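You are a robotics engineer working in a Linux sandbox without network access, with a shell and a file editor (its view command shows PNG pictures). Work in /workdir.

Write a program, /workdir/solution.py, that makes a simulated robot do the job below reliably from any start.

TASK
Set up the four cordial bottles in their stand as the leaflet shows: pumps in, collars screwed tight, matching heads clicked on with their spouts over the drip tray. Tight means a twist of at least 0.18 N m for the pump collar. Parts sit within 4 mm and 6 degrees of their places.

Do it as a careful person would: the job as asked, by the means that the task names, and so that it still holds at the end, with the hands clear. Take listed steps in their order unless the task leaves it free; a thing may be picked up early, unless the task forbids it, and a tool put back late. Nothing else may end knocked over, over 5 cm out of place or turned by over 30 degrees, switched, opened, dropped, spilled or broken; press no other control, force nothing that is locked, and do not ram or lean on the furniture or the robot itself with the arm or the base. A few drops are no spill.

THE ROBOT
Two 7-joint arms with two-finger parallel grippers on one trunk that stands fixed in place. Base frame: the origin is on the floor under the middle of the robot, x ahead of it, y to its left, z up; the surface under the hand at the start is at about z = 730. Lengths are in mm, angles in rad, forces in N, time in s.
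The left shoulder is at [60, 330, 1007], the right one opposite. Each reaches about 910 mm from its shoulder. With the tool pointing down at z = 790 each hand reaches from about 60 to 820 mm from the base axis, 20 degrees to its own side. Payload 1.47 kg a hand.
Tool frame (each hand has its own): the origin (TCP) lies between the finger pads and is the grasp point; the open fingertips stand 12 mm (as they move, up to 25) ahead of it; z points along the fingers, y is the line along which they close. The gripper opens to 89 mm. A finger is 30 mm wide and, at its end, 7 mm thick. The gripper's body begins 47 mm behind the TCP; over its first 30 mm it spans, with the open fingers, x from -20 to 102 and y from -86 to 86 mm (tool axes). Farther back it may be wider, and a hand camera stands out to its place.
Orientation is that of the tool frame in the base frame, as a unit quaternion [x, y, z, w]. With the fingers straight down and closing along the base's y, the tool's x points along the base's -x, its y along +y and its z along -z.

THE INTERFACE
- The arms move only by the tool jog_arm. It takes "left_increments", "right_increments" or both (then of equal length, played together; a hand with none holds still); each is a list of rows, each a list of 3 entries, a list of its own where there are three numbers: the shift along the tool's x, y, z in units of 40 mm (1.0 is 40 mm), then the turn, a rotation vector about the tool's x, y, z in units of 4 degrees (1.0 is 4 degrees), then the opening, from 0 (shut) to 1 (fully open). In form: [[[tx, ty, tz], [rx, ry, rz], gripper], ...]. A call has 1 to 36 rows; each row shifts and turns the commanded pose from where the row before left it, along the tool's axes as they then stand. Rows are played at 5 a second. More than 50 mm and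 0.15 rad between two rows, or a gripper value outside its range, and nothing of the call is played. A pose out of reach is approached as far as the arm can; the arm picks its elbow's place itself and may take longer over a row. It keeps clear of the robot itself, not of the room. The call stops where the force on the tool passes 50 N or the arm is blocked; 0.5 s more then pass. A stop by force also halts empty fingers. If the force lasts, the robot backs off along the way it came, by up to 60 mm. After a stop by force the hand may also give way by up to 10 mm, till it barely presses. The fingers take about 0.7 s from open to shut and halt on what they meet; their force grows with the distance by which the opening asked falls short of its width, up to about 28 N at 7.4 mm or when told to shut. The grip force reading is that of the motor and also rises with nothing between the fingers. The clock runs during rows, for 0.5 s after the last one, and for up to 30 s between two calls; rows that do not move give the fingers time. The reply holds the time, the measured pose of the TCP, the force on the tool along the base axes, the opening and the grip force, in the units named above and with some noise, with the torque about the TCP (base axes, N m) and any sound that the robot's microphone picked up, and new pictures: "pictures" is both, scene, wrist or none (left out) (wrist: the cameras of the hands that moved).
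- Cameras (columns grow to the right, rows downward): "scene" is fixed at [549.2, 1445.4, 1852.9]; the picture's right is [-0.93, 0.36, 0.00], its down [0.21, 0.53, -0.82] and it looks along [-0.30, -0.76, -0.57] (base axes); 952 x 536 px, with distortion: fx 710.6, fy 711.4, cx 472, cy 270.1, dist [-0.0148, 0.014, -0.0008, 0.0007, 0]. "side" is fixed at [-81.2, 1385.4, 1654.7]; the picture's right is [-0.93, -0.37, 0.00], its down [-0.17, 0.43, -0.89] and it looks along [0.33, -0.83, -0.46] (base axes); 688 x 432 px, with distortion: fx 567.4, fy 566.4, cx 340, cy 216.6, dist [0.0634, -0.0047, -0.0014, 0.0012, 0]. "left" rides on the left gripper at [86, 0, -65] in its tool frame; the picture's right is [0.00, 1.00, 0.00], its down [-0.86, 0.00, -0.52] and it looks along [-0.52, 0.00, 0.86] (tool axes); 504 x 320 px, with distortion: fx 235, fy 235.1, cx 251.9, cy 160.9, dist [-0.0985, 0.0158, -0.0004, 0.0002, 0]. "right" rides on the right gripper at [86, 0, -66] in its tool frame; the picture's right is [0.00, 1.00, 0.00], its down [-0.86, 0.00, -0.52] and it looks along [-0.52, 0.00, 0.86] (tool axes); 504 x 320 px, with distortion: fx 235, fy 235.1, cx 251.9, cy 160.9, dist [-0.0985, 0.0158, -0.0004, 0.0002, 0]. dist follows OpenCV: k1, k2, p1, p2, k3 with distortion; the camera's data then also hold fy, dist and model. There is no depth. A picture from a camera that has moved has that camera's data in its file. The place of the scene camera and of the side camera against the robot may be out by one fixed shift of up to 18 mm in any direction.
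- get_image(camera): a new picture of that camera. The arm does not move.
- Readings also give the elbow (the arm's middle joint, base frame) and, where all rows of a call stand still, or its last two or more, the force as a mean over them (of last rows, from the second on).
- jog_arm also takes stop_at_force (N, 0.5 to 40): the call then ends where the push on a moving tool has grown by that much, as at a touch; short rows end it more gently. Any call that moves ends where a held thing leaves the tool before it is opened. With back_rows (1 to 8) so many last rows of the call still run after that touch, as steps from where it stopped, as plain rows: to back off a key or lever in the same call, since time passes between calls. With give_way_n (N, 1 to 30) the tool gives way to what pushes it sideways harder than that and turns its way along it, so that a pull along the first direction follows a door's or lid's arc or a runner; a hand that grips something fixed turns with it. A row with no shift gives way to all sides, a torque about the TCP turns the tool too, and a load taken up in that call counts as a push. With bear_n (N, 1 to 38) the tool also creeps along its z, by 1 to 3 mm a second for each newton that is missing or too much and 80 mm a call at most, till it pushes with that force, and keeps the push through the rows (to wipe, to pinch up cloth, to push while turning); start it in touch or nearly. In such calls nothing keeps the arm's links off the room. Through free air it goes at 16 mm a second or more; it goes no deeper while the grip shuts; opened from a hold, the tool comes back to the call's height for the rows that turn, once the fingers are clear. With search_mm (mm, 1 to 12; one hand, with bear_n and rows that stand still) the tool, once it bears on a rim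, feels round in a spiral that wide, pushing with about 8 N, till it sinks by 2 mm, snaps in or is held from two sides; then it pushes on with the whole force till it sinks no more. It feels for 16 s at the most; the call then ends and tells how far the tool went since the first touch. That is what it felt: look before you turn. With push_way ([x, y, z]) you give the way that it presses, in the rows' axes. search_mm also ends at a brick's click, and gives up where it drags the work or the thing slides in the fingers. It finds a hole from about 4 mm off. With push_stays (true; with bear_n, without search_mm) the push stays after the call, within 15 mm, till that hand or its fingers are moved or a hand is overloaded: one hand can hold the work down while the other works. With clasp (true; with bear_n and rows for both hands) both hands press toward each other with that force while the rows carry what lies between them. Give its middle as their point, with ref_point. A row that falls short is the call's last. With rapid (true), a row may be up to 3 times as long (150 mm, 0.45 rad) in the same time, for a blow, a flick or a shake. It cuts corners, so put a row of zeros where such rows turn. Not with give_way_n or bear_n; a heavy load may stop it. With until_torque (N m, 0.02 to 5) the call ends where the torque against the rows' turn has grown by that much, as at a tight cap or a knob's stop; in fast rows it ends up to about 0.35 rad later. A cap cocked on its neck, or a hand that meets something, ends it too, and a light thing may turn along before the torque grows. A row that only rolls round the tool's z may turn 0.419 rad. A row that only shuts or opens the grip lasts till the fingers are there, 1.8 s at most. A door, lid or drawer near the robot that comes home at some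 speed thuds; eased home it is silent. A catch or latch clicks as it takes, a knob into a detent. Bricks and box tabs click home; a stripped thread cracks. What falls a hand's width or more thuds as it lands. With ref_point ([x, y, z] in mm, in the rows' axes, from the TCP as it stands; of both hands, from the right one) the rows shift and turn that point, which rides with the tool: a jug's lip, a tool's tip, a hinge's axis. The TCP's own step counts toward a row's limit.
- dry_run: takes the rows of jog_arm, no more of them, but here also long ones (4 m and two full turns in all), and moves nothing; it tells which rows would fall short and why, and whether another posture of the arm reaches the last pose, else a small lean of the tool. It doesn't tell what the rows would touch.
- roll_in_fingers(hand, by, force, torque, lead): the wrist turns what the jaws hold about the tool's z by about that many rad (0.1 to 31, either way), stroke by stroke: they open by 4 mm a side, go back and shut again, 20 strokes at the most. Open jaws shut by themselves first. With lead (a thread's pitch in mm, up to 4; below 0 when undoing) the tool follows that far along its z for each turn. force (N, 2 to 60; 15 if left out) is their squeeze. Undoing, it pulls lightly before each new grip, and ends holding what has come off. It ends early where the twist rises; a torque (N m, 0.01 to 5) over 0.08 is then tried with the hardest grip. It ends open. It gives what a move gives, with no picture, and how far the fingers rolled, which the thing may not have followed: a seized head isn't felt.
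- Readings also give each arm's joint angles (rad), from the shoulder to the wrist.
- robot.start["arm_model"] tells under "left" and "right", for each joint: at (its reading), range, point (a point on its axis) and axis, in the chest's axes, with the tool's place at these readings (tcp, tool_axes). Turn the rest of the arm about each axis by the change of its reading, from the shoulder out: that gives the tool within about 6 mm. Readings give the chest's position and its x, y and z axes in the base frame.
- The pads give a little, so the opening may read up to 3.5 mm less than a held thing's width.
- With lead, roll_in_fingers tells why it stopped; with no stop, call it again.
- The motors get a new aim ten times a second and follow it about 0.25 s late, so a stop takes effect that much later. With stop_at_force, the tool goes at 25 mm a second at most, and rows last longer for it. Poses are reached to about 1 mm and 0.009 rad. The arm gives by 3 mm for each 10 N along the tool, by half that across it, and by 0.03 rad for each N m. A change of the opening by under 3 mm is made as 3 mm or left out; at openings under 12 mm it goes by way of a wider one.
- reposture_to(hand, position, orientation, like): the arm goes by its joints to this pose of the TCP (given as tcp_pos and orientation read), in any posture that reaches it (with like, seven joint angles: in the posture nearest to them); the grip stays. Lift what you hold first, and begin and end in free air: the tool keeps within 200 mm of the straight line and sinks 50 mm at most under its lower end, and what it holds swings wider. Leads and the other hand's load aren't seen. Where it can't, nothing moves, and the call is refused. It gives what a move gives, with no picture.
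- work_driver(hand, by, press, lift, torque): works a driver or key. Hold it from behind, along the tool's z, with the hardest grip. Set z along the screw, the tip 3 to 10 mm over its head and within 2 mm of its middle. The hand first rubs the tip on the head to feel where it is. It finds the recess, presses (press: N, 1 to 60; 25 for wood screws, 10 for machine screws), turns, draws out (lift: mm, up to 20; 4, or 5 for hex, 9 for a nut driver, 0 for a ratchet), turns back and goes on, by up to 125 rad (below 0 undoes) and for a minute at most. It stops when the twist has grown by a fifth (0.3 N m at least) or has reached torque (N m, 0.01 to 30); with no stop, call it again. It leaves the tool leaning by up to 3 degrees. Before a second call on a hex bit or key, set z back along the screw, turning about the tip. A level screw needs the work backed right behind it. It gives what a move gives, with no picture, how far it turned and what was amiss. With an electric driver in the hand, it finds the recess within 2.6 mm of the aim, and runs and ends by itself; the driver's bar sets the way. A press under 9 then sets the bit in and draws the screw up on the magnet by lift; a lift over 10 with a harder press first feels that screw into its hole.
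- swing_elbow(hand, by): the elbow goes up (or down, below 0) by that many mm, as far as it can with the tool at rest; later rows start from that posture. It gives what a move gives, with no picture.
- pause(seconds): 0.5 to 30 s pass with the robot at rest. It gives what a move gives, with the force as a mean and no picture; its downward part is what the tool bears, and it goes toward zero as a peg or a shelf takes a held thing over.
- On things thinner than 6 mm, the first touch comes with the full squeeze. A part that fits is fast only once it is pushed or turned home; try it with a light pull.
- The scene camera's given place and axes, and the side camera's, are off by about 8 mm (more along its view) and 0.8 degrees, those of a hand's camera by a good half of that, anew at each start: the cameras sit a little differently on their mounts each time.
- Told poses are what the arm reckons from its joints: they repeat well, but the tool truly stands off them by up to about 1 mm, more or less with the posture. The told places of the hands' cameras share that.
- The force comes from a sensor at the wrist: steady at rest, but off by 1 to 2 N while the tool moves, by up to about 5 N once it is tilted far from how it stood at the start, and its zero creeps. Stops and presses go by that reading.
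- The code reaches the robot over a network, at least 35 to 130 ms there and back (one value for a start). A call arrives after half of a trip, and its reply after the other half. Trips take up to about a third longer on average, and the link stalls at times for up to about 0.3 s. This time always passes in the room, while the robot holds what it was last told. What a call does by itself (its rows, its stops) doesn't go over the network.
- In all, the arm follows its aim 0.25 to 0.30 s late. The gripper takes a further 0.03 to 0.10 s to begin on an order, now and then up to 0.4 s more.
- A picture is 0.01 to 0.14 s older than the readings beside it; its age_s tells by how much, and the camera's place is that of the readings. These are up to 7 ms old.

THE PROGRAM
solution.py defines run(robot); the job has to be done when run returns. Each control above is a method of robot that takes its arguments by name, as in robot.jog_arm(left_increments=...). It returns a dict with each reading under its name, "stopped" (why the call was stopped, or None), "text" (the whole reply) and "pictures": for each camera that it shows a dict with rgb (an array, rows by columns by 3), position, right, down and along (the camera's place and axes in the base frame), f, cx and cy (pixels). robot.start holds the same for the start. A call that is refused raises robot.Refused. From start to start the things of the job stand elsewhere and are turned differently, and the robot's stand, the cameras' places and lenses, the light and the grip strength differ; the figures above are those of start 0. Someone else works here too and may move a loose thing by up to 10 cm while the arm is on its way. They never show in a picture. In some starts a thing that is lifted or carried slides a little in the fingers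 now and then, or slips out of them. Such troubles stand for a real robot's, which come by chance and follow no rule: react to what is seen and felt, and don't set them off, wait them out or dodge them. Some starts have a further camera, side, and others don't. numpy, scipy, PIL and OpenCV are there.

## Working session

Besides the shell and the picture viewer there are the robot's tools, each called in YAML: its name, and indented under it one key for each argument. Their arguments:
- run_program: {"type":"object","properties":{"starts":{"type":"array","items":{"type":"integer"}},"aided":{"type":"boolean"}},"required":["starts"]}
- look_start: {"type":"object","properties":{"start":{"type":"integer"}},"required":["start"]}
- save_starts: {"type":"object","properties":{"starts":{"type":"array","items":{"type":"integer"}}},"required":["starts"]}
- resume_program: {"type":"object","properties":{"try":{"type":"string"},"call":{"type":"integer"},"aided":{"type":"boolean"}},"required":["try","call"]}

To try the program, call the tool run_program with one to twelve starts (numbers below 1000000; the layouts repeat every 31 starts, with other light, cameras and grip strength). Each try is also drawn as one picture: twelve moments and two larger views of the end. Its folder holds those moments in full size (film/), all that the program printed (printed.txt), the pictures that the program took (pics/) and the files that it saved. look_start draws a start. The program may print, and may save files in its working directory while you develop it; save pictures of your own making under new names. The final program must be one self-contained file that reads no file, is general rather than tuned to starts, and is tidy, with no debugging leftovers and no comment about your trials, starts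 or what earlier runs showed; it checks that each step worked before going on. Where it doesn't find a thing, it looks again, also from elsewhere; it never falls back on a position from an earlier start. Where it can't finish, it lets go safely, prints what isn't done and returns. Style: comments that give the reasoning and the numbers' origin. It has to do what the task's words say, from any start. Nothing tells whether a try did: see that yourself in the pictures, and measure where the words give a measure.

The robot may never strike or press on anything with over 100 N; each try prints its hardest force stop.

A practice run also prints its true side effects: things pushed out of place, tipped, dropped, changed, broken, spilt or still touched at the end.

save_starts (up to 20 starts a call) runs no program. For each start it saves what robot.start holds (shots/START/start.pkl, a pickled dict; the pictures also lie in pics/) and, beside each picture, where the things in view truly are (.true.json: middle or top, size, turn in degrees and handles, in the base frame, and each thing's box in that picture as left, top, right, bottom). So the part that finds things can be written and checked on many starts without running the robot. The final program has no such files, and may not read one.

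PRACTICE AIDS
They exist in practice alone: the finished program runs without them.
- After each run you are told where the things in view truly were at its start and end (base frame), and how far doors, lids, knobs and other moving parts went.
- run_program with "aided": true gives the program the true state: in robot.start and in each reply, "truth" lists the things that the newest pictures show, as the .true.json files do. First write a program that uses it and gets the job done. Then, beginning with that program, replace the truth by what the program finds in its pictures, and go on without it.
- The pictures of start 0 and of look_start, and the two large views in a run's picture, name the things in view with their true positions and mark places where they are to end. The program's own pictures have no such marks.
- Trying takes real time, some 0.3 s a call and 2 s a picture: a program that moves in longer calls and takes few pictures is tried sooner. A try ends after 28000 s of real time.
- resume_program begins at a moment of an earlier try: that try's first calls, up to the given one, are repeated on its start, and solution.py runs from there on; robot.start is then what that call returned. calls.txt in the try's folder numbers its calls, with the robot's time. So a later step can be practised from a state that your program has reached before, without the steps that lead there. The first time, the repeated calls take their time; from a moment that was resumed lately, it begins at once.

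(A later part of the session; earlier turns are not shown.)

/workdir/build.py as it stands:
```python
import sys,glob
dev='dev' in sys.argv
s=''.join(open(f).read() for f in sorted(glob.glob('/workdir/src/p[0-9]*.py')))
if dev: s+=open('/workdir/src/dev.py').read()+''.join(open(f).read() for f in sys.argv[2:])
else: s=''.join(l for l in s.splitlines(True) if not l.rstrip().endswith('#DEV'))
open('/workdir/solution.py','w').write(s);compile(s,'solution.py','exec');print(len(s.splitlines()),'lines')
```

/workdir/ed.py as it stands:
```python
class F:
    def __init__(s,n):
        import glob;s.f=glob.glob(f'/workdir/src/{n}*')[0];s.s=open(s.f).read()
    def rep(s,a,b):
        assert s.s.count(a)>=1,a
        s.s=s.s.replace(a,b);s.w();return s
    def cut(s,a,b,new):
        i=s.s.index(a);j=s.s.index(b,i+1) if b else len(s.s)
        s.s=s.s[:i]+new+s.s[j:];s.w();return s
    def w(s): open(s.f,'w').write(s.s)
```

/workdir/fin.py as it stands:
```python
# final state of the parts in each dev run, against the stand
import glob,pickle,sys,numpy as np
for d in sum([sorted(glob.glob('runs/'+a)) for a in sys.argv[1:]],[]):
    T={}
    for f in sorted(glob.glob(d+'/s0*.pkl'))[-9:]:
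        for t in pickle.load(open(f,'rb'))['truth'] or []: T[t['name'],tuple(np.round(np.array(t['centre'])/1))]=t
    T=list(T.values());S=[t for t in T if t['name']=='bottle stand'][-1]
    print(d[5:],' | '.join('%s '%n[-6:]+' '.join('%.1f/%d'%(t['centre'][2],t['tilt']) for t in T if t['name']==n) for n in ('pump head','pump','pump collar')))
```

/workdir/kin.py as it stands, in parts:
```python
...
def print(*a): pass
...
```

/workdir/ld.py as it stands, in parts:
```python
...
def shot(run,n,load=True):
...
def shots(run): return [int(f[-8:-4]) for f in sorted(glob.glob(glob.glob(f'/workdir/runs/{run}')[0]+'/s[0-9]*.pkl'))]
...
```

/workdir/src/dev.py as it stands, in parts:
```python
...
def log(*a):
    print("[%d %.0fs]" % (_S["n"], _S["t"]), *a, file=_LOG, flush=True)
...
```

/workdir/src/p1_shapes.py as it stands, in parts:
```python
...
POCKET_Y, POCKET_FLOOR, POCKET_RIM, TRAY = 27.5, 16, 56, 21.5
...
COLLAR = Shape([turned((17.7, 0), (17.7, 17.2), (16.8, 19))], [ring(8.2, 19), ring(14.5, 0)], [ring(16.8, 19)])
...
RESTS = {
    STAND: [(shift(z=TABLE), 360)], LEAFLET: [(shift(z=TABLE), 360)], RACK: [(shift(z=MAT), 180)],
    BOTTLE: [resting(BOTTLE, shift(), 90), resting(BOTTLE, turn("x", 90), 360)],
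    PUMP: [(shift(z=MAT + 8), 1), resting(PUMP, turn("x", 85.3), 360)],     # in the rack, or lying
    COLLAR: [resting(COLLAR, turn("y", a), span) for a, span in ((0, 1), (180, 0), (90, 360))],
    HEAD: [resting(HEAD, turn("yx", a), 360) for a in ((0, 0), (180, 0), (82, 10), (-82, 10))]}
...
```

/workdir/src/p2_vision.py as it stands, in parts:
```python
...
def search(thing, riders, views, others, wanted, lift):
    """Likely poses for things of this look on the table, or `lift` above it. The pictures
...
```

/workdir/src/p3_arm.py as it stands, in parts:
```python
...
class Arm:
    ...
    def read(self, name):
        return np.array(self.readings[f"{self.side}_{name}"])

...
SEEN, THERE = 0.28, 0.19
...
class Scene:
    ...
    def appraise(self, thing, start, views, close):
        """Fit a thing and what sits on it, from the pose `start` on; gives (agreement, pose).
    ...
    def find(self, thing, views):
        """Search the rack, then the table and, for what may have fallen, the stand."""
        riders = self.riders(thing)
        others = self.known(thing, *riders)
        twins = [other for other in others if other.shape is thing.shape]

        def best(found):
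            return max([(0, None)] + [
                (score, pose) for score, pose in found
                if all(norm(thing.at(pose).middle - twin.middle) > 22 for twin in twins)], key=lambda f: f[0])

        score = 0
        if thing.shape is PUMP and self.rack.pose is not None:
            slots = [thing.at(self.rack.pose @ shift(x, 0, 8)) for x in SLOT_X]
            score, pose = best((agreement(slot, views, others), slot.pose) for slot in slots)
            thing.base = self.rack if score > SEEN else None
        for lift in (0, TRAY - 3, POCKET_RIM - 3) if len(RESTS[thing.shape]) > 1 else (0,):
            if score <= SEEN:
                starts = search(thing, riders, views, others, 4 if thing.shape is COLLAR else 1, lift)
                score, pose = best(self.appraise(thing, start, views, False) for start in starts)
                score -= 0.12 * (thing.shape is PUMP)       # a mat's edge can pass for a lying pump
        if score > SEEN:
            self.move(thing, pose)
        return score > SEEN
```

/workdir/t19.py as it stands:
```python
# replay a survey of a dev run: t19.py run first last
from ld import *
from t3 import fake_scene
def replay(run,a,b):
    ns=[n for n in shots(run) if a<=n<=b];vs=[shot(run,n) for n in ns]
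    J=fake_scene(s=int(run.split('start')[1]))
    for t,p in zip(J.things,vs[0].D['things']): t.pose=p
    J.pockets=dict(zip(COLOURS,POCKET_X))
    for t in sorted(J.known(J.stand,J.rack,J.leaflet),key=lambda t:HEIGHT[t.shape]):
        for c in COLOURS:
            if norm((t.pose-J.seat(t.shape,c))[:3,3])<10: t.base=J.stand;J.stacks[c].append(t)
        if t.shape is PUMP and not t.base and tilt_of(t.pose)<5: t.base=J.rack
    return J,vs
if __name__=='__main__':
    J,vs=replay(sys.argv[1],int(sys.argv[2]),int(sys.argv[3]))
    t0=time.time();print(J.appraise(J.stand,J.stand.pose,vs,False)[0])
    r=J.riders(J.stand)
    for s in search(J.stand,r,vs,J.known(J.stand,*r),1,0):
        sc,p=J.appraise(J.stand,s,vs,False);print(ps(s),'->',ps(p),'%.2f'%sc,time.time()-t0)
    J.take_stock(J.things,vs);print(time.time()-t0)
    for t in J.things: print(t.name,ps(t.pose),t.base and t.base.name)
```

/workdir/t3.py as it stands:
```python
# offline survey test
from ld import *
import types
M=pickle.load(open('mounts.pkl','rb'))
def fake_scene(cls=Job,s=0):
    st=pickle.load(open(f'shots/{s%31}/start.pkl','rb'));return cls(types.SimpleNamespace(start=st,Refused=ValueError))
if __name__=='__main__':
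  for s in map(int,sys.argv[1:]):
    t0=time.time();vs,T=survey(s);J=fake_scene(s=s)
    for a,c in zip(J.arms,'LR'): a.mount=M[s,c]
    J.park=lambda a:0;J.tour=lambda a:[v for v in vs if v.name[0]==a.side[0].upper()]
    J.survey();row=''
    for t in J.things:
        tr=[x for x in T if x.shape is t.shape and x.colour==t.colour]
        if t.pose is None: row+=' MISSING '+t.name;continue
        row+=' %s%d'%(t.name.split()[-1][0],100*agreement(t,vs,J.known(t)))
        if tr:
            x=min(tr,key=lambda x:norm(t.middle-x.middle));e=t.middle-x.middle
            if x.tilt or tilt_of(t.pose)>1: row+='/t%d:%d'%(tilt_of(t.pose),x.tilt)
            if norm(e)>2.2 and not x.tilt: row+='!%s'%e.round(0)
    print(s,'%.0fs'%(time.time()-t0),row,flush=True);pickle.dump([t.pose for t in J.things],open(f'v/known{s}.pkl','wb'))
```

```bash
cd /workdir; python3 fin.py '021_start166'; awk -F'[[ ]' '$2>=381 && $2<=388' runs/021_start166/log.txt | cut -c1-330; python3 - <<'E'
from ld import *
for n in shots('021_start166'):
    if 385<n<423:
        v=shot('021_start166',n);print(n,[(t['centre'],t['tilt']) for t in v.D['truth'] if t['name']=='pump collar'])
E
ls runs/021_start166 | grep -v -E '^(o|s)[0-9]'
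```

```text
021_start166 p head 748.0/0 742.0/0 748.0/0 | pump 847.0/0 847.0/0 847.0/0 847.0/0 | collar 55.0/180 883.0/0 883.0/0 883.0/0
[381 861s]      . l jog_ {'stop_at_force': 6} (369.5 -11.1 759.9 y135.2 t0.1) w 51.9 F [ 0.2 -0.4 -0.3] T [0.06 0.01 0.  ] 
[382 862s]      . l jog_  (369.5 -11.0 760.0 y135.2 t0.1) w 35.6 F [ 0.3 -0.3 -0.4] T [ 0.04  0.02 -0.01] 
[383 863s]      . l jog_  (369.4 -11.1 825.3 y135.2 t0.1) w 35.6 F [ 0.1 -0.1 -0.3] T [ 0.   -0.01 -0.01] 
[384 864s]      . l jog_  (369.6 -11.2 825.0 y135.2 t0.1) w 35.6 F [ 0.1 -0.1 -0.2] T [ 0.02 -0.02 -0.01] 
[384 864s]   hold#129 collar change [-0.1 -0.0 -0.0 | 0.0 -0.0 -0.0] vs nominal [-0.1 -0.0 0.9 | 0.0 0.0 -0.0] agr 0.75 ERR [-0.3 -0.2  0.5] tilt 0
[384 864s] PLACE left cost 10.0 grasp 4.5 foot 0 tool (540.8 236.2 910.0 y165.0 t0.0) way [0. 0. 1.]
[385 866s]      . l repo  (369.4 -10.8 955.3 y135.2 t0.1) w 35.6 F [ 0.1 -0.3 -0.6] T [ 0.04 -0.01  0.  ] 
[385 866s] MISHAP the collar has slipped out of the fingers
[386 871s]      . l repo  (399.8 119.7 1079.6 y-0.1 t9.9) w 0.0 F [ 0.1 -0.6 -0.6] T [ 0.07  0.01 -0.03] heard: thud
[387 872s]      . l jog_  (399.8 119.8 1079.9 y-0.1 t9.9) w 20.0 F [ 0.  -0.4 -0.5] T [ 0.05 -0.01 -0.02] 
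[388 873s]      . l jog_  (399.8 119.8 1080.0 y-0.1 t9.9) w 20.0 F [-0.1 -0.6 -0.5] T [ 0.09 -0.02 -0.03] 
388 [([158.0, -118.0, 55.0], 180), ([597.0, -87.0, 745.0], 0), ([541.0, 95.0, 889.0], 0), ([540.0, 25.0, 883.0], 0)]
391 []
394 []
397 [([158.0, -118.0, 55.0], 180), ([597.0, -87.0, 745.0], 0), ([541.0, 95.0, 889.0], 0), ([540.0, 25.0, 883.0], 0)]
400 []
403 []
406 [([158.0, -118.0, 55.0], 180), ([597.0, -87.0, 745.0], 0), ([541.0, 95.0, 889.0], 0), ([540.0, 25.0, 883.0], 0)]
409 []
412 []
414 [([158.0, -118.0, 55.0], 180), ([597.0, -87.0, 745.0], 0), ([541.0, 95.0, 889.0], 0), ([540.0, 25.0, 883.0], 0)]
416 [([158.0, -118.0, 55.0], 180), ([597.0, -87.0, 745.0], 0), ([541.0, 95.0, 889.0], 0), ([540.0, 25.0, 883.0], 0)]
419 []
421 []
calls.txt
film
film.png
log.txt
pics
printed.txt
solution.py
```

```bash
cd /workdir && python3 - <<'E'
import glob,re
n=0
for f in sorted(glob.glob('runs/0*/log.txt')):
    L=open(f).read().split('\n');n+=1
    for i,l in enumerate(L):
        if 'MISHAP' in l and 'slipped' in l and not any('INJECTED' in x for x in L[max(0,i-3):i]):
            mo=[x for x in L[:i] if ']      .' in x][-3:]
            print(f[5:-8],l[:70]);
            for m in mo[-2:]: print('      ',re.sub(r' F \[.*\] T \[.*?\]','',m)[:230])
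print(n)
E
tail -3 runs/021_start166/printed.txt; sed -n 385,389p runs/021_start166/calls.txt | cut -c1-300
```

```text
019_start96 [149 270s] MISHAP the pump has slipped out of the fingers
       [148 268s]      . r jog_ {'stop_at_force': 6} (696.2 -422.5 900.4 y169.9 t15.1) w 30.5 
       [149 270s]      . r jog_  (696.3 -422.5 900.3 y169.9 t15.1) w 14.9 
020_start135 [451 966s] MISHAP the red head has slipped out of the fingers
       [450 964s]      . l jog_ {'stop_at_force': 6} (477.3 -86.0 770.2 y5.7 t0.5) w 41.2 
       [451 966s]      . l jog_  (476.9 -85.9 770.2 y5.7 t0.5) w 25.2 
020_start148 [321 719s] MISHAP the collar has slipped out of the fingers
       [320 717s]      . l jog_ {'stop_at_force': 6} (495.1 -304.3 767.6 y135.5 t44.6) w 52.1 
       [321 719s]      . l jog_  (495.0 -304.3 767.4 y135.5 t44.6) w 35.3 
021_start166 [385 866s] MISHAP the collar has slipped out of the fingers
       [384 864s]      . l jog_  (369.6 -11.2 825.0 y135.2 t0.1) w 35.6 
       [385 866s]      . l repo  (369.4 -10.8 955.3 y135.2 t0.1) w 35.6 
021_start170 [35 104s] MISHAP the teal bottle has slipped out of the fingers
       [34 102s]      . l jog_ {'stop_at_force': 6} (491.0 416.2 841.8 y-137.7 t0.4) w 67.7 
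       [35 104s]      . l jog_  (490.9 416.2 841.8 y-137.7 t0.4) w 52.5 
021_start178 [265 585s] MISHAP the collar has slipped out of the fingers
       [264 584s]      . l jog_ {'stop_at_force': 6} (547.9 -211.9 766.4 y120.4 t15.0) w 51.3 
       [265 585s]      . l jog_  (547.8 -211.8 766.3 y120.3 t14.8) w 36.1 
021_start178 [687 1546s] MISHAP the green head has slipped out of the fingers
       [686 1545s]      . l jog_ {'stop_at_force': 6} (448.0 -288.2 773.2 y132.8 t14.9) w 41.2 
       [687 1546s]      . l jog_  (447.9 -287.9 773.1 y132.9 t15.3) w 25.5 
021_start178 [726 1632s] MISHAP the green head has slipped out of the fingers
       [725 1629s]      . l jog_  (445.8 -287.7 838.2 y133.4 t14.8) w 25.5 
       [726 1632s]      . l repo  (413.9 -236.8 1057.5 y133.4 t14.8) w 25.5 
78
Not done at the green bottle: the head is not clicked on.
Not done at the teal bottle: the head is not in place.
Not done at the teal bottle: the head is not clicked on.
385 861.8 s jog_arm
386 863.2 s jog_arm
387 863.9 s jog_arm
388 865.7 s reposture_to
389 866.9 s reposture_to
```

```bash
cd /workdir && grep -v ']      \.' runs/021_start174/log.txt | grep -v -E 'stock (pump|collar|.* head|leaf|stand)' | awk '/INJECTED DROP/{f=1} f' | cut -c1-170 | head -24; python3 - <<'E'
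from ld import *
ns=shots('021_start174');print(ns)
v=shot('021_start174',ns[-13]);print([t for t in v.D['truth'] if 'bottle' in t['name']])
E
```

```text
[61 142s] INJECTED DROP green bottle (493.7 89.1 919.4 y91.0 t0.3)
[62 142s] MISHAP the green bottle has slipped out of the fingers
[89 197s]   refit#12 teal bottle (494.8 184.4 746.0 y-89.3 t0.0) d [-0.3  0.6  0. ] agr 0.53 ERR [-0.2  0.4  0. ] tilt 0
[89 197s]    stock teal bottle (494.8 184.4 746.0 y-89.3 t0.0) agr 0.53 ERR [-0.2  0.4  0. ] tilt 0
[89 197s]    stock green bottle (490.7 89.0 763.3 y-0.7 t0.0) agr 0.33 ERR [ -0.3   1.  -22.7] tilt 0
[89 197s]    stock red bottle (359.0 317.4 736.0 y91.1 t0.0) agr 0.67 ERR [ 0.   0.4 -0. ] tilt 0
[89 197s]    stock yellow bottle (505.3 397.6 736.0 y-1.7 t0.0) agr 0.67 ERR [0.3 0.6 0. ] tilt 0
[89 197s] INSTALL red bottle -> red cpu 83
[89 197s] TAKE red bottle right cost 6.3 grasp 3.0 foot 0 tool (359.0 315.8 844.9 y-88.9 t15.0) way [0. 0. 1.]
[93 220s]   refit#13 red bottle (359.0 317.7 736.0 y89.7 t0.0) d [0.  0.2 0. ] agr 0.51 ERR [0.  0.7 0. ] tilt 0
[95 223s]   refit#14 red bottle (359.1 317.7 736.0 y90.0 t0.0) d [ 0.1 -0.   0. ] agr 0.49 ERR [0.1 0.7 0. ] tilt 0
[99 229s]   hold#15 red bottle change [0.1 -0.1 0.0 | -0.0 0.0 0.4] vs nominal [0.1 -0.1 -0.7 | -0.0 -0.0 0.4] agr 0.44 ERR [-0.1  0.8  0.3] tilt 0
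[99 229s] PLACE right cost 3.7 grasp 3.0 foot 0 tool (496.8 42.7 855.6 y-89.6 t15.0) way [0. 0. 1.]
[104 237s]   hold#16 red bottle change [-0.7 0.2 1.2 | -0.0 -0.0 -0.2] vs nominal [-0.5 0.2 0.5 | -0.0 -0.0 0.3] agr 0.30 ERR [0.1 1.  1.1] tilt 0
[104 237s]   refit#17 stand (468.5 77.1 730.0 y-89.4 t0.0) d [-0.1 -1.7  0. ] agr 0.56 ERR [-0.5 -0.9 -0. ] tilt 0
[107 240s]   hold#18 red bottle change [-0.0 0.0 -0.0 | -0.0 -0.0 -0.1] vs nominal [-0.5 0.2 0.5 | -0.0 -0.0 0.1] agr 0.24 ERR [0.5 1.2 1.1] tilt 0
[107 240s]   refit#19 stand (468.7 76.8 730.0 y-89.3 t0.0) d [ 0.2 -0.2 -0. ] agr 0.45 ERR [-0.3 -1.2 -0. ] tilt 0
[109 244s]   down: left 0.7 lateral [0.6 0.8]
[112 248s]   confirm#20 red bottle (496.8 41.6 746.1 y-89.2 t0.5) d [0.2 0.1 0.1] agr 0.49 ERR [-0.1  0.2  0.1] tilt 0
[112 248s] INSTALL yellow bottle -> yellow cpu 86
[113 253s] TAKE yellow bottle left cost 0.3 grasp 0.0 foot 0 tool (505.3 397.6 841.9 y178.3 t0.0) way [0. 0. 1.]
[116 259s]   refit#21 yellow bottle (505.3 397.3 736.0 y-1.7 t0.0) d [ 0.  -0.3 -0. ] agr 0.56 ERR [0.3 0.3 0. ] tilt 0
[118 262s]   refit#22 yellow bottle (505.3 397.3 736.0 y-1.4 t0.0) d [-0.1 -0.  -0. ] agr 0.56 ERR [ 0.3  0.3 -0. ] tilt 0
[122 268s]   hold#23 yellow bottle change [0.1 0.1 0.0 | 0.0 0.0 0.1] vs nominal [-0.1 0.1 -0.0 | 0.0 0.1 0.1] agr 0.45 ERR [ 0.   0.  -0.3] tilt 0
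[4, 7, 10, 13, 16, 19, 22, 25, 28, 31, 33, 37, 41, 44, 49, 53, 55, 59, 65, 68, 71, 74, 77, 80, 83, 86, 89, 93, 95, 99, 104, 107, 112, 116, 118, 122, 125, 128, 133, 137, 141, 144, 147, 150, 153, 156, 159, 162, 165, 167, 169, 172, 174, 178, 181, 184, 187, 190, 193, 196, 199, 202, 204, 206, 209, 211, 215, 218, 221, 224, 227, 230, 233, 236, 239, 241, 243, 246, 248, 252, 255, 258, 261, 264, 267, 270, 273, 276, 278, 280, 283, 285, 289, 292, 295, 298, 301, 304, 307, 310, 313, 315, 317, 320, 322, 326, 329, 332, 335, 338, 341, 344, 347, 350, 352, 354, 357, 359, 363, 366, 369, 372, 375, 378, 381, 384, 387, 389, 391, 394, 396, 400, 403, 406, 409, 412, 415, 418, 421, 424, 426, 428, 431, 433, 437, 440, 443, 446, 449, 452, 455, 458, 461, 463, 465, 468, 470, 474, 477, 480, 483, 486, 489, 492, 495, 498, 500, 502, 505, 507, 511, 514, 517, 520, 523, 526, 529, 532, 535, 537, 539, 542, 544, 548, 551, 554, 557, 560, 563, 566, 569, 572, 574, 576, 579, 581]
[{'name': 'bottle stand', 'centre': [469.0, 78.0, 758.0], 'size': [290.0, 135.0, 56.0], 'yaw': -89.0, 'tilt': 0, 'foot_top_z': [730.0, 786.0]}, {'name': 'cordial bottle', 'centre': [495.0, 186.0, 818.0], 'size': [52.0, 52.0, 142.0], 'yaw': 91.0, 'tilt': 3, 'foot_top_z': [746.0, 891.0]}, {'name': 'cordial bottle', 'centre': [517.0, 127.0, 848.0], 'size': [52.0, 52.0, 142.0], 'yaw': -88.0, 'tilt': 33, 'foot_top_z': [769.0, 927.0]}, {'name': 'cordial bottle', 'centre': [497.0, 42.0, 817.0], 'size': [52.0, 52.0, 142.0], 'yaw': 1.0, 'tilt': 0, 'foot_top_z': [746.0, 888.0]}, {'name': 'cordial bottle', 'centre': [498.0, -27.0, 817.0], 'size': [52.0, 52.0, 142.0], 'yaw': 1.0, 'tilt': 0, 'foot_top_z': [746.0, 888.0]}]
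```

```bash
cd /workdir && for r in 160 166 170 175 178; do echo == $r; grep -v ']      \.' runs/021_start$r/log.txt | grep -B3 'not where it was' | cut -c1-170; done
```

```text
== 160
[512 1263s] TAKE collar right cost 13.1 grasp 3.0 foot 0 tool (588.3 -302.3 766.9 y180.0 t15.0) way [0. 0. 1.]
[516 1271s]   refit#181 collar (590.9 -302.0 736.0 y-0.0 t0.0) d [ 0.4  0.3 -0. ] agr 0.53 ERR [-1.1  1.   0.5] tilt 0
[518 1274s]   refit#182 collar (590.9 -302.0 736.0 y-0.0 t0.0) d [-0.  0. -0.] agr 0.26 ERR far
[518 1274s] MISHAP the collar is not where it was
== 166
[340 759s] TAKE collar left cost 15.5 grasp 5.0 foot 0 tool (530.5 -97.4 766.9 y30.0 t15.0) way [0. 0. 1.]
[344 768s]   refit#121 collar (531.9 -94.9 736.0 y-0.0 t0.0) d [-0.5  1.4 -0. ] agr 0.6 ERR [-0.1  0.1  0.5] tilt 0
[346 771s]   refit#122 collar (531.9 -94.9 736.0 y-0.0 t0.0) d [ 0.  0. -0.] agr 0.32 ERR far
[346 771s] MISHAP the collar is not where it was
== 170
[642 1545s] INSTALL teal head -> teal cpu 359
[643 1548s] TAKE teal head left cost 0.8 grasp 0.0 foot 0 tool (493.5 -202.7 770.4 y50.0 t0.0) way [0. 0. 1.]
[647 1557s]   refit#225 teal head (494.2 -202.4 736.0 y141.1 t0.0) d [ 0.4  0.6 -0. ] agr 0.0 ERR far
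[647 1557s] MISHAP the teal head is not where it was
== 175
[332 732s] INSTALL collar -> teal cpu 177
[332 732s] TAKE collar right cost 11.6 grasp 0.0 foot 0 tool (520.8 -395.3 763.9 y30.0 t0.0) way [0. 0. 1.]
[335 759s]   refit#109 collar (521.4 -399.1 736.0 y-0.0 t0.0) d [ 0.7 -3.8  0. ] agr 0.06 ERR far
[335 759s] MISHAP the collar is not where it was
== 178
[332 789s] TAKE collar left cost 15.5 grasp 5.0 foot 0 tool (585.2 -144.7 766.9 y30.0 t15.0) way [0. 0. 1.]
[336 799s]   refit#130 collar (586.0 -144.5 736.0 y0.0 t0.0) d [-1.1 -0.9 -0. ] agr 0.63 ERR [-1.  -0.5  0.5] tilt 0
[338 802s]   refit#131 collar (586.0 -144.5 736.0 y0.0 t0.0) d [ 0. -0. -0.] agr 0.33 ERR far
[338 802s] MISHAP the collar is not where it was
```

```bash
cd /workdir && grep -v ']      \.' runs/021_start178/log.txt | awk -F'[[ ]' '$2>=640 && $2<=765' | grep -E 'green head|MISHAP|stock stand|PLACE' | cut -c1-190; python3 - <<'E'
from ld import *
ns=shots('021_start178');v=shot('021_start178',ns[-1]);print([t for t in v.D['truth'] if 'head' in t['name'] or 'stand' in t['name']])
E
```

```text
[652 1506s] PLACE left cost 0.1 grasp 0.0 foot 0 tool (590.5 97.6 952.0 y-175.8 t0.0) way [0. 0. 1.]
[679 1535s] INSTALL green head -> green cpu 329
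[679 1535s] TAKE green head left cost 3.9 grasp 3.0 foot 0 tool (448.6 -287.3 773.4 y132.7 t15.0) way [0. 0. 1.]
[683 1540s]   refit#237 green head (449.4 -289.6 736.0 y43.2 t0.0) d [-0.7 -0.4  0. ] agr 0.49 ERR [-0.2  0.1  0.5] tilt 0
[685 1543s]   refit#238 green head (449.4 -289.7 736.0 y42.8 t0.0) d [-0.1 -0.3  0. ] agr 0.48 ERR [-0.3 -0.2  0.5] tilt 0
[687 1546s] MISHAP the green head has slipped out of the fingers
[715 1603s]    stock stand (560.4 130.5 730.0 y-85.5 t0.0) agr 0.55 ERR [-0.6  0.5 -0. ] tilt 0
[715 1603s]    stock green head (448.7 -287.9 736.0 y43.3 t0.0) agr 0.55 ERR [0.1 0.7 0.5] tilt 0
[715 1603s] INSTALL green head -> green cpu 341
[715 1603s] TAKE green head left cost 3.9 grasp 3.0 foot 0 tool (447.1 -286.2 773.4 y133.3 t15.0) way [0. 0. 1.]
[719 1620s]   refit#243 green head (447.1 -289.1 736.0 y43.8 t0.0) d [-1.4 -1.   0. ] agr 0.47 ERR [-1.3 -0.3  0.5] tilt 0
[721 1624s]   refit#244 green head (447.4 -289.0 736.0 y43.6 t0.0) d [0.2 0.1 0. ] agr 0.5 ERR [-1.1 -0.3  0.5] tilt 0
[725 1629s]   hold#245 green head change [-0.5 0.0 -0.0 | 0.0 0.0 0.7] vs nominal [-0.2 0.0 0.5 | -0.0 -0.0 0.7] agr 0.50 ERR [-0.8  0.4 -0.3] tilt 0
[725 1629s] PLACE left cost 0.8 grasp 3.0 foot 0 tool (587.6 167.7 954.4 y3.8 t15.0) way [0. 0. 1.]
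[726 1632s] MISHAP the green head has slipped out of the fingers
[753 1687s]    stock stand (560.1 130.5 730.0 y-85.5 t0.0) agr 0.56 ERR [-0.9  0.5 -0. ] tilt 0
[753 1687s]    stock green head (626.5 -24.4 755.0 y-59.0 t180.0) agr 0.49 ERR [-0.2  0.2  0.5] tilt 180
[{'name': 'bottle stand', 'centre': [561.0, 130.0, 758.0], 'size': [290.0, 135.0, 56.0], 'yaw': -86.0, 'tilt': 0, 'foot_top_z': [730.0, 786.0]}, {'name': 'pump head', 'centre': [558.0, 235.0, 929.0], 'size': [26.0, 71.0, 25.0], 'yaw': -86.0, 'tilt': 0, 'foot_top_z': [916.0, 942.0]}, {'name': 'pump head', 'centre': [646.0, -13.0, 742.0], 'size': [26.0, 71.0, 25.0], 'yaw': -59.0, 'tilt': 180, 'foot_top_z': [730.0, 755.0]}, {'name': 'pump head', 'centre': [568.0, 96.0, 929.0], 'size': [26.0, 71.0, 25.0], 'yaw': -85.0, 'tilt': 0, 'foot_top_z': [916.0, 942.0]}]
```

View /workdir/runs/021_start178/film.png

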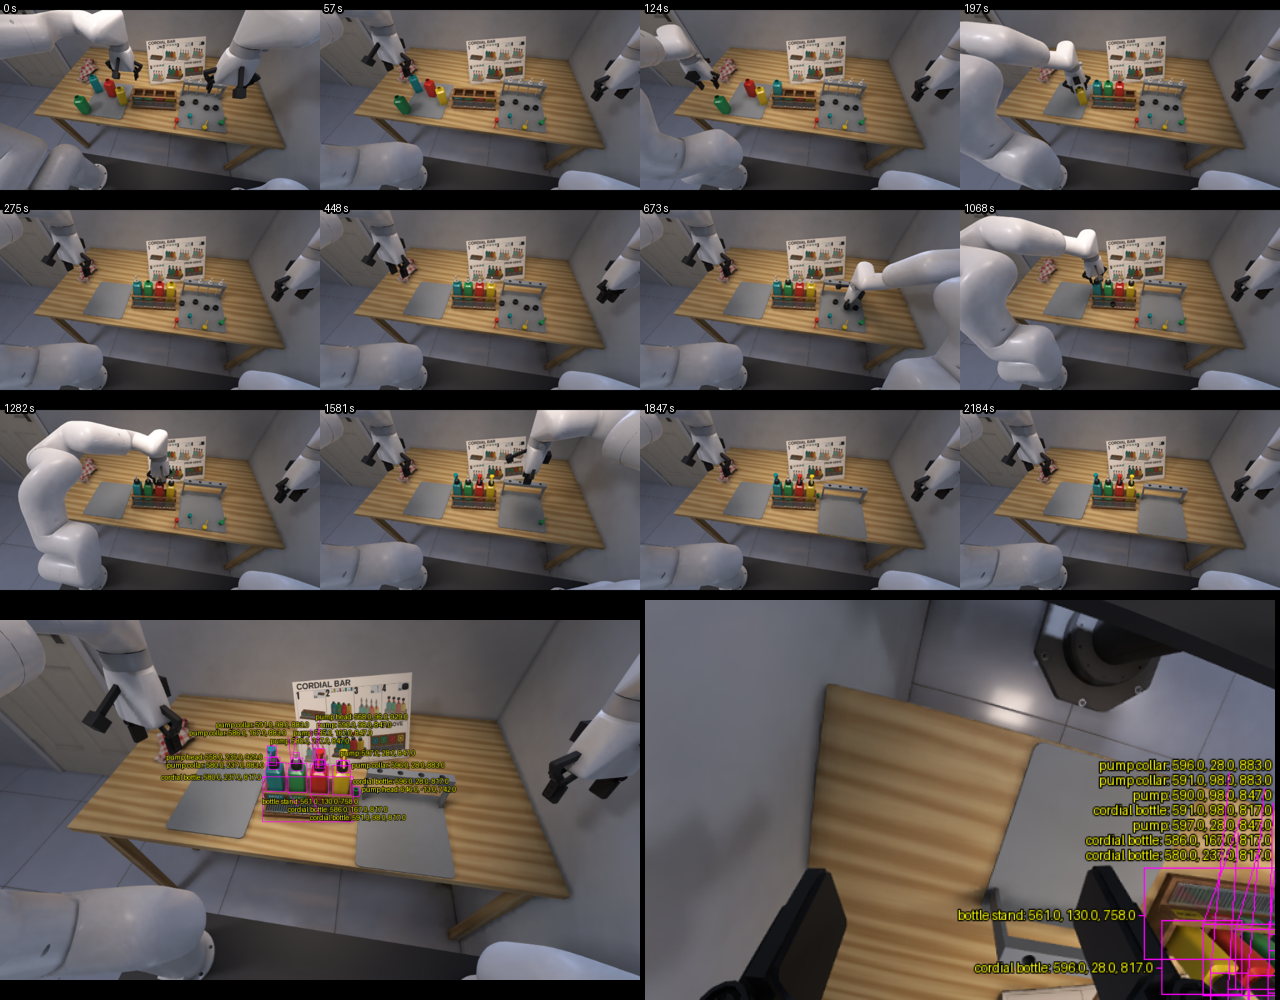

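```bash
cd /workdir && python3 - <<'E'
from ed import F
F('p3').rep('''        for lift in (0, TRAY - 3, POCKET_RIM - 3) if len(RESTS[thing.shape]) > 1 else (0,):
            if score <= SEEN:
                starts = search(thing, riders, views, others, 4 if thing.shape is COLLAR else 1, lift)
                score, pose = best(self.appraise(thing, start, views, False) for start in starts)
''','''        wanted = 4 if thing.shape is COLLAR else 1
        for lifts in ([0], [TRAY - 3, POCKET_RIM - 3]) if len(RESTS[thing.shape]) > 1 else ([0],):
            if score <= SEEN:
                score, pose = best(self.appraise(thing, start, views, False) for lift in lifts
                                   for start in search(thing, riders, views, others, wanted, lift))
''')
E
python3 t19.py 021_start174 63 89 | tail -22 | head -12; python3 t19.py 021_start156 173 200 | grep pump;  python3 t19.py 021_start175 185 212 | grep pump; python3 build.py dev
```

```text
(466.2 56.2 730.0 y-90.4 t0.0) -> (468.7 78.5 730.0 y-89.2 t0.0) 0.47 4.179805278778076
(439.0 285.4 730.0 y134.8 t0.0) -> (439.5 285.3 730.0 y134.7 t0.0) 0.06 4.787258625030518
19.65764617919922
stand (468.7 78.8 730.0 y-89.2 t0.0) None
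pump rack (600.6 -229.9 736.0 y90.0 t0.0) None
leaflet (683.4 31.1 730.0 y-93.3 t0.0) None
teal bottle (494.8 184.4 746.0 y-89.3 t0.0) stand
green bottle (490.7 88.5 786.1 y-0.9 t0.0) None
red bottle (359.0 317.4 736.0 y91.1 t0.0) None
yellow bottle (505.3 397.6 736.0 y-1.7 t0.0) None
pump (600.6 -136.9 744.0 y90.0 t0.0) pump rack
pump (600.7 -323.0 744.0 y90.0 t0.0) pump rack
pump rack (700.7 -330.5 736.0 y89.9 t0.0) None
pump (674.0 -52.3 766.0 y-15.6 t0.0) stand
pump (537.3 -17.7 766.0 y-15.6 t0.0) stand
pump (700.8 -361.6 744.0 y89.9 t0.0) pump rack
pump (607.2 -33.3 766.0 y-15.6 t0.0) stand
pump rack (598.1 -303.5 736.0 y91.6 t0.0) None
pump (531.0 63.4 766.0 y-92.3 t0.0) stand
pump (597.6 -272.5 744.0 y91.6 t0.0) pump rack
pump (599.3 -334.4 744.0 y91.6 t0.0) pump rack
pump None None
1867 lines
```

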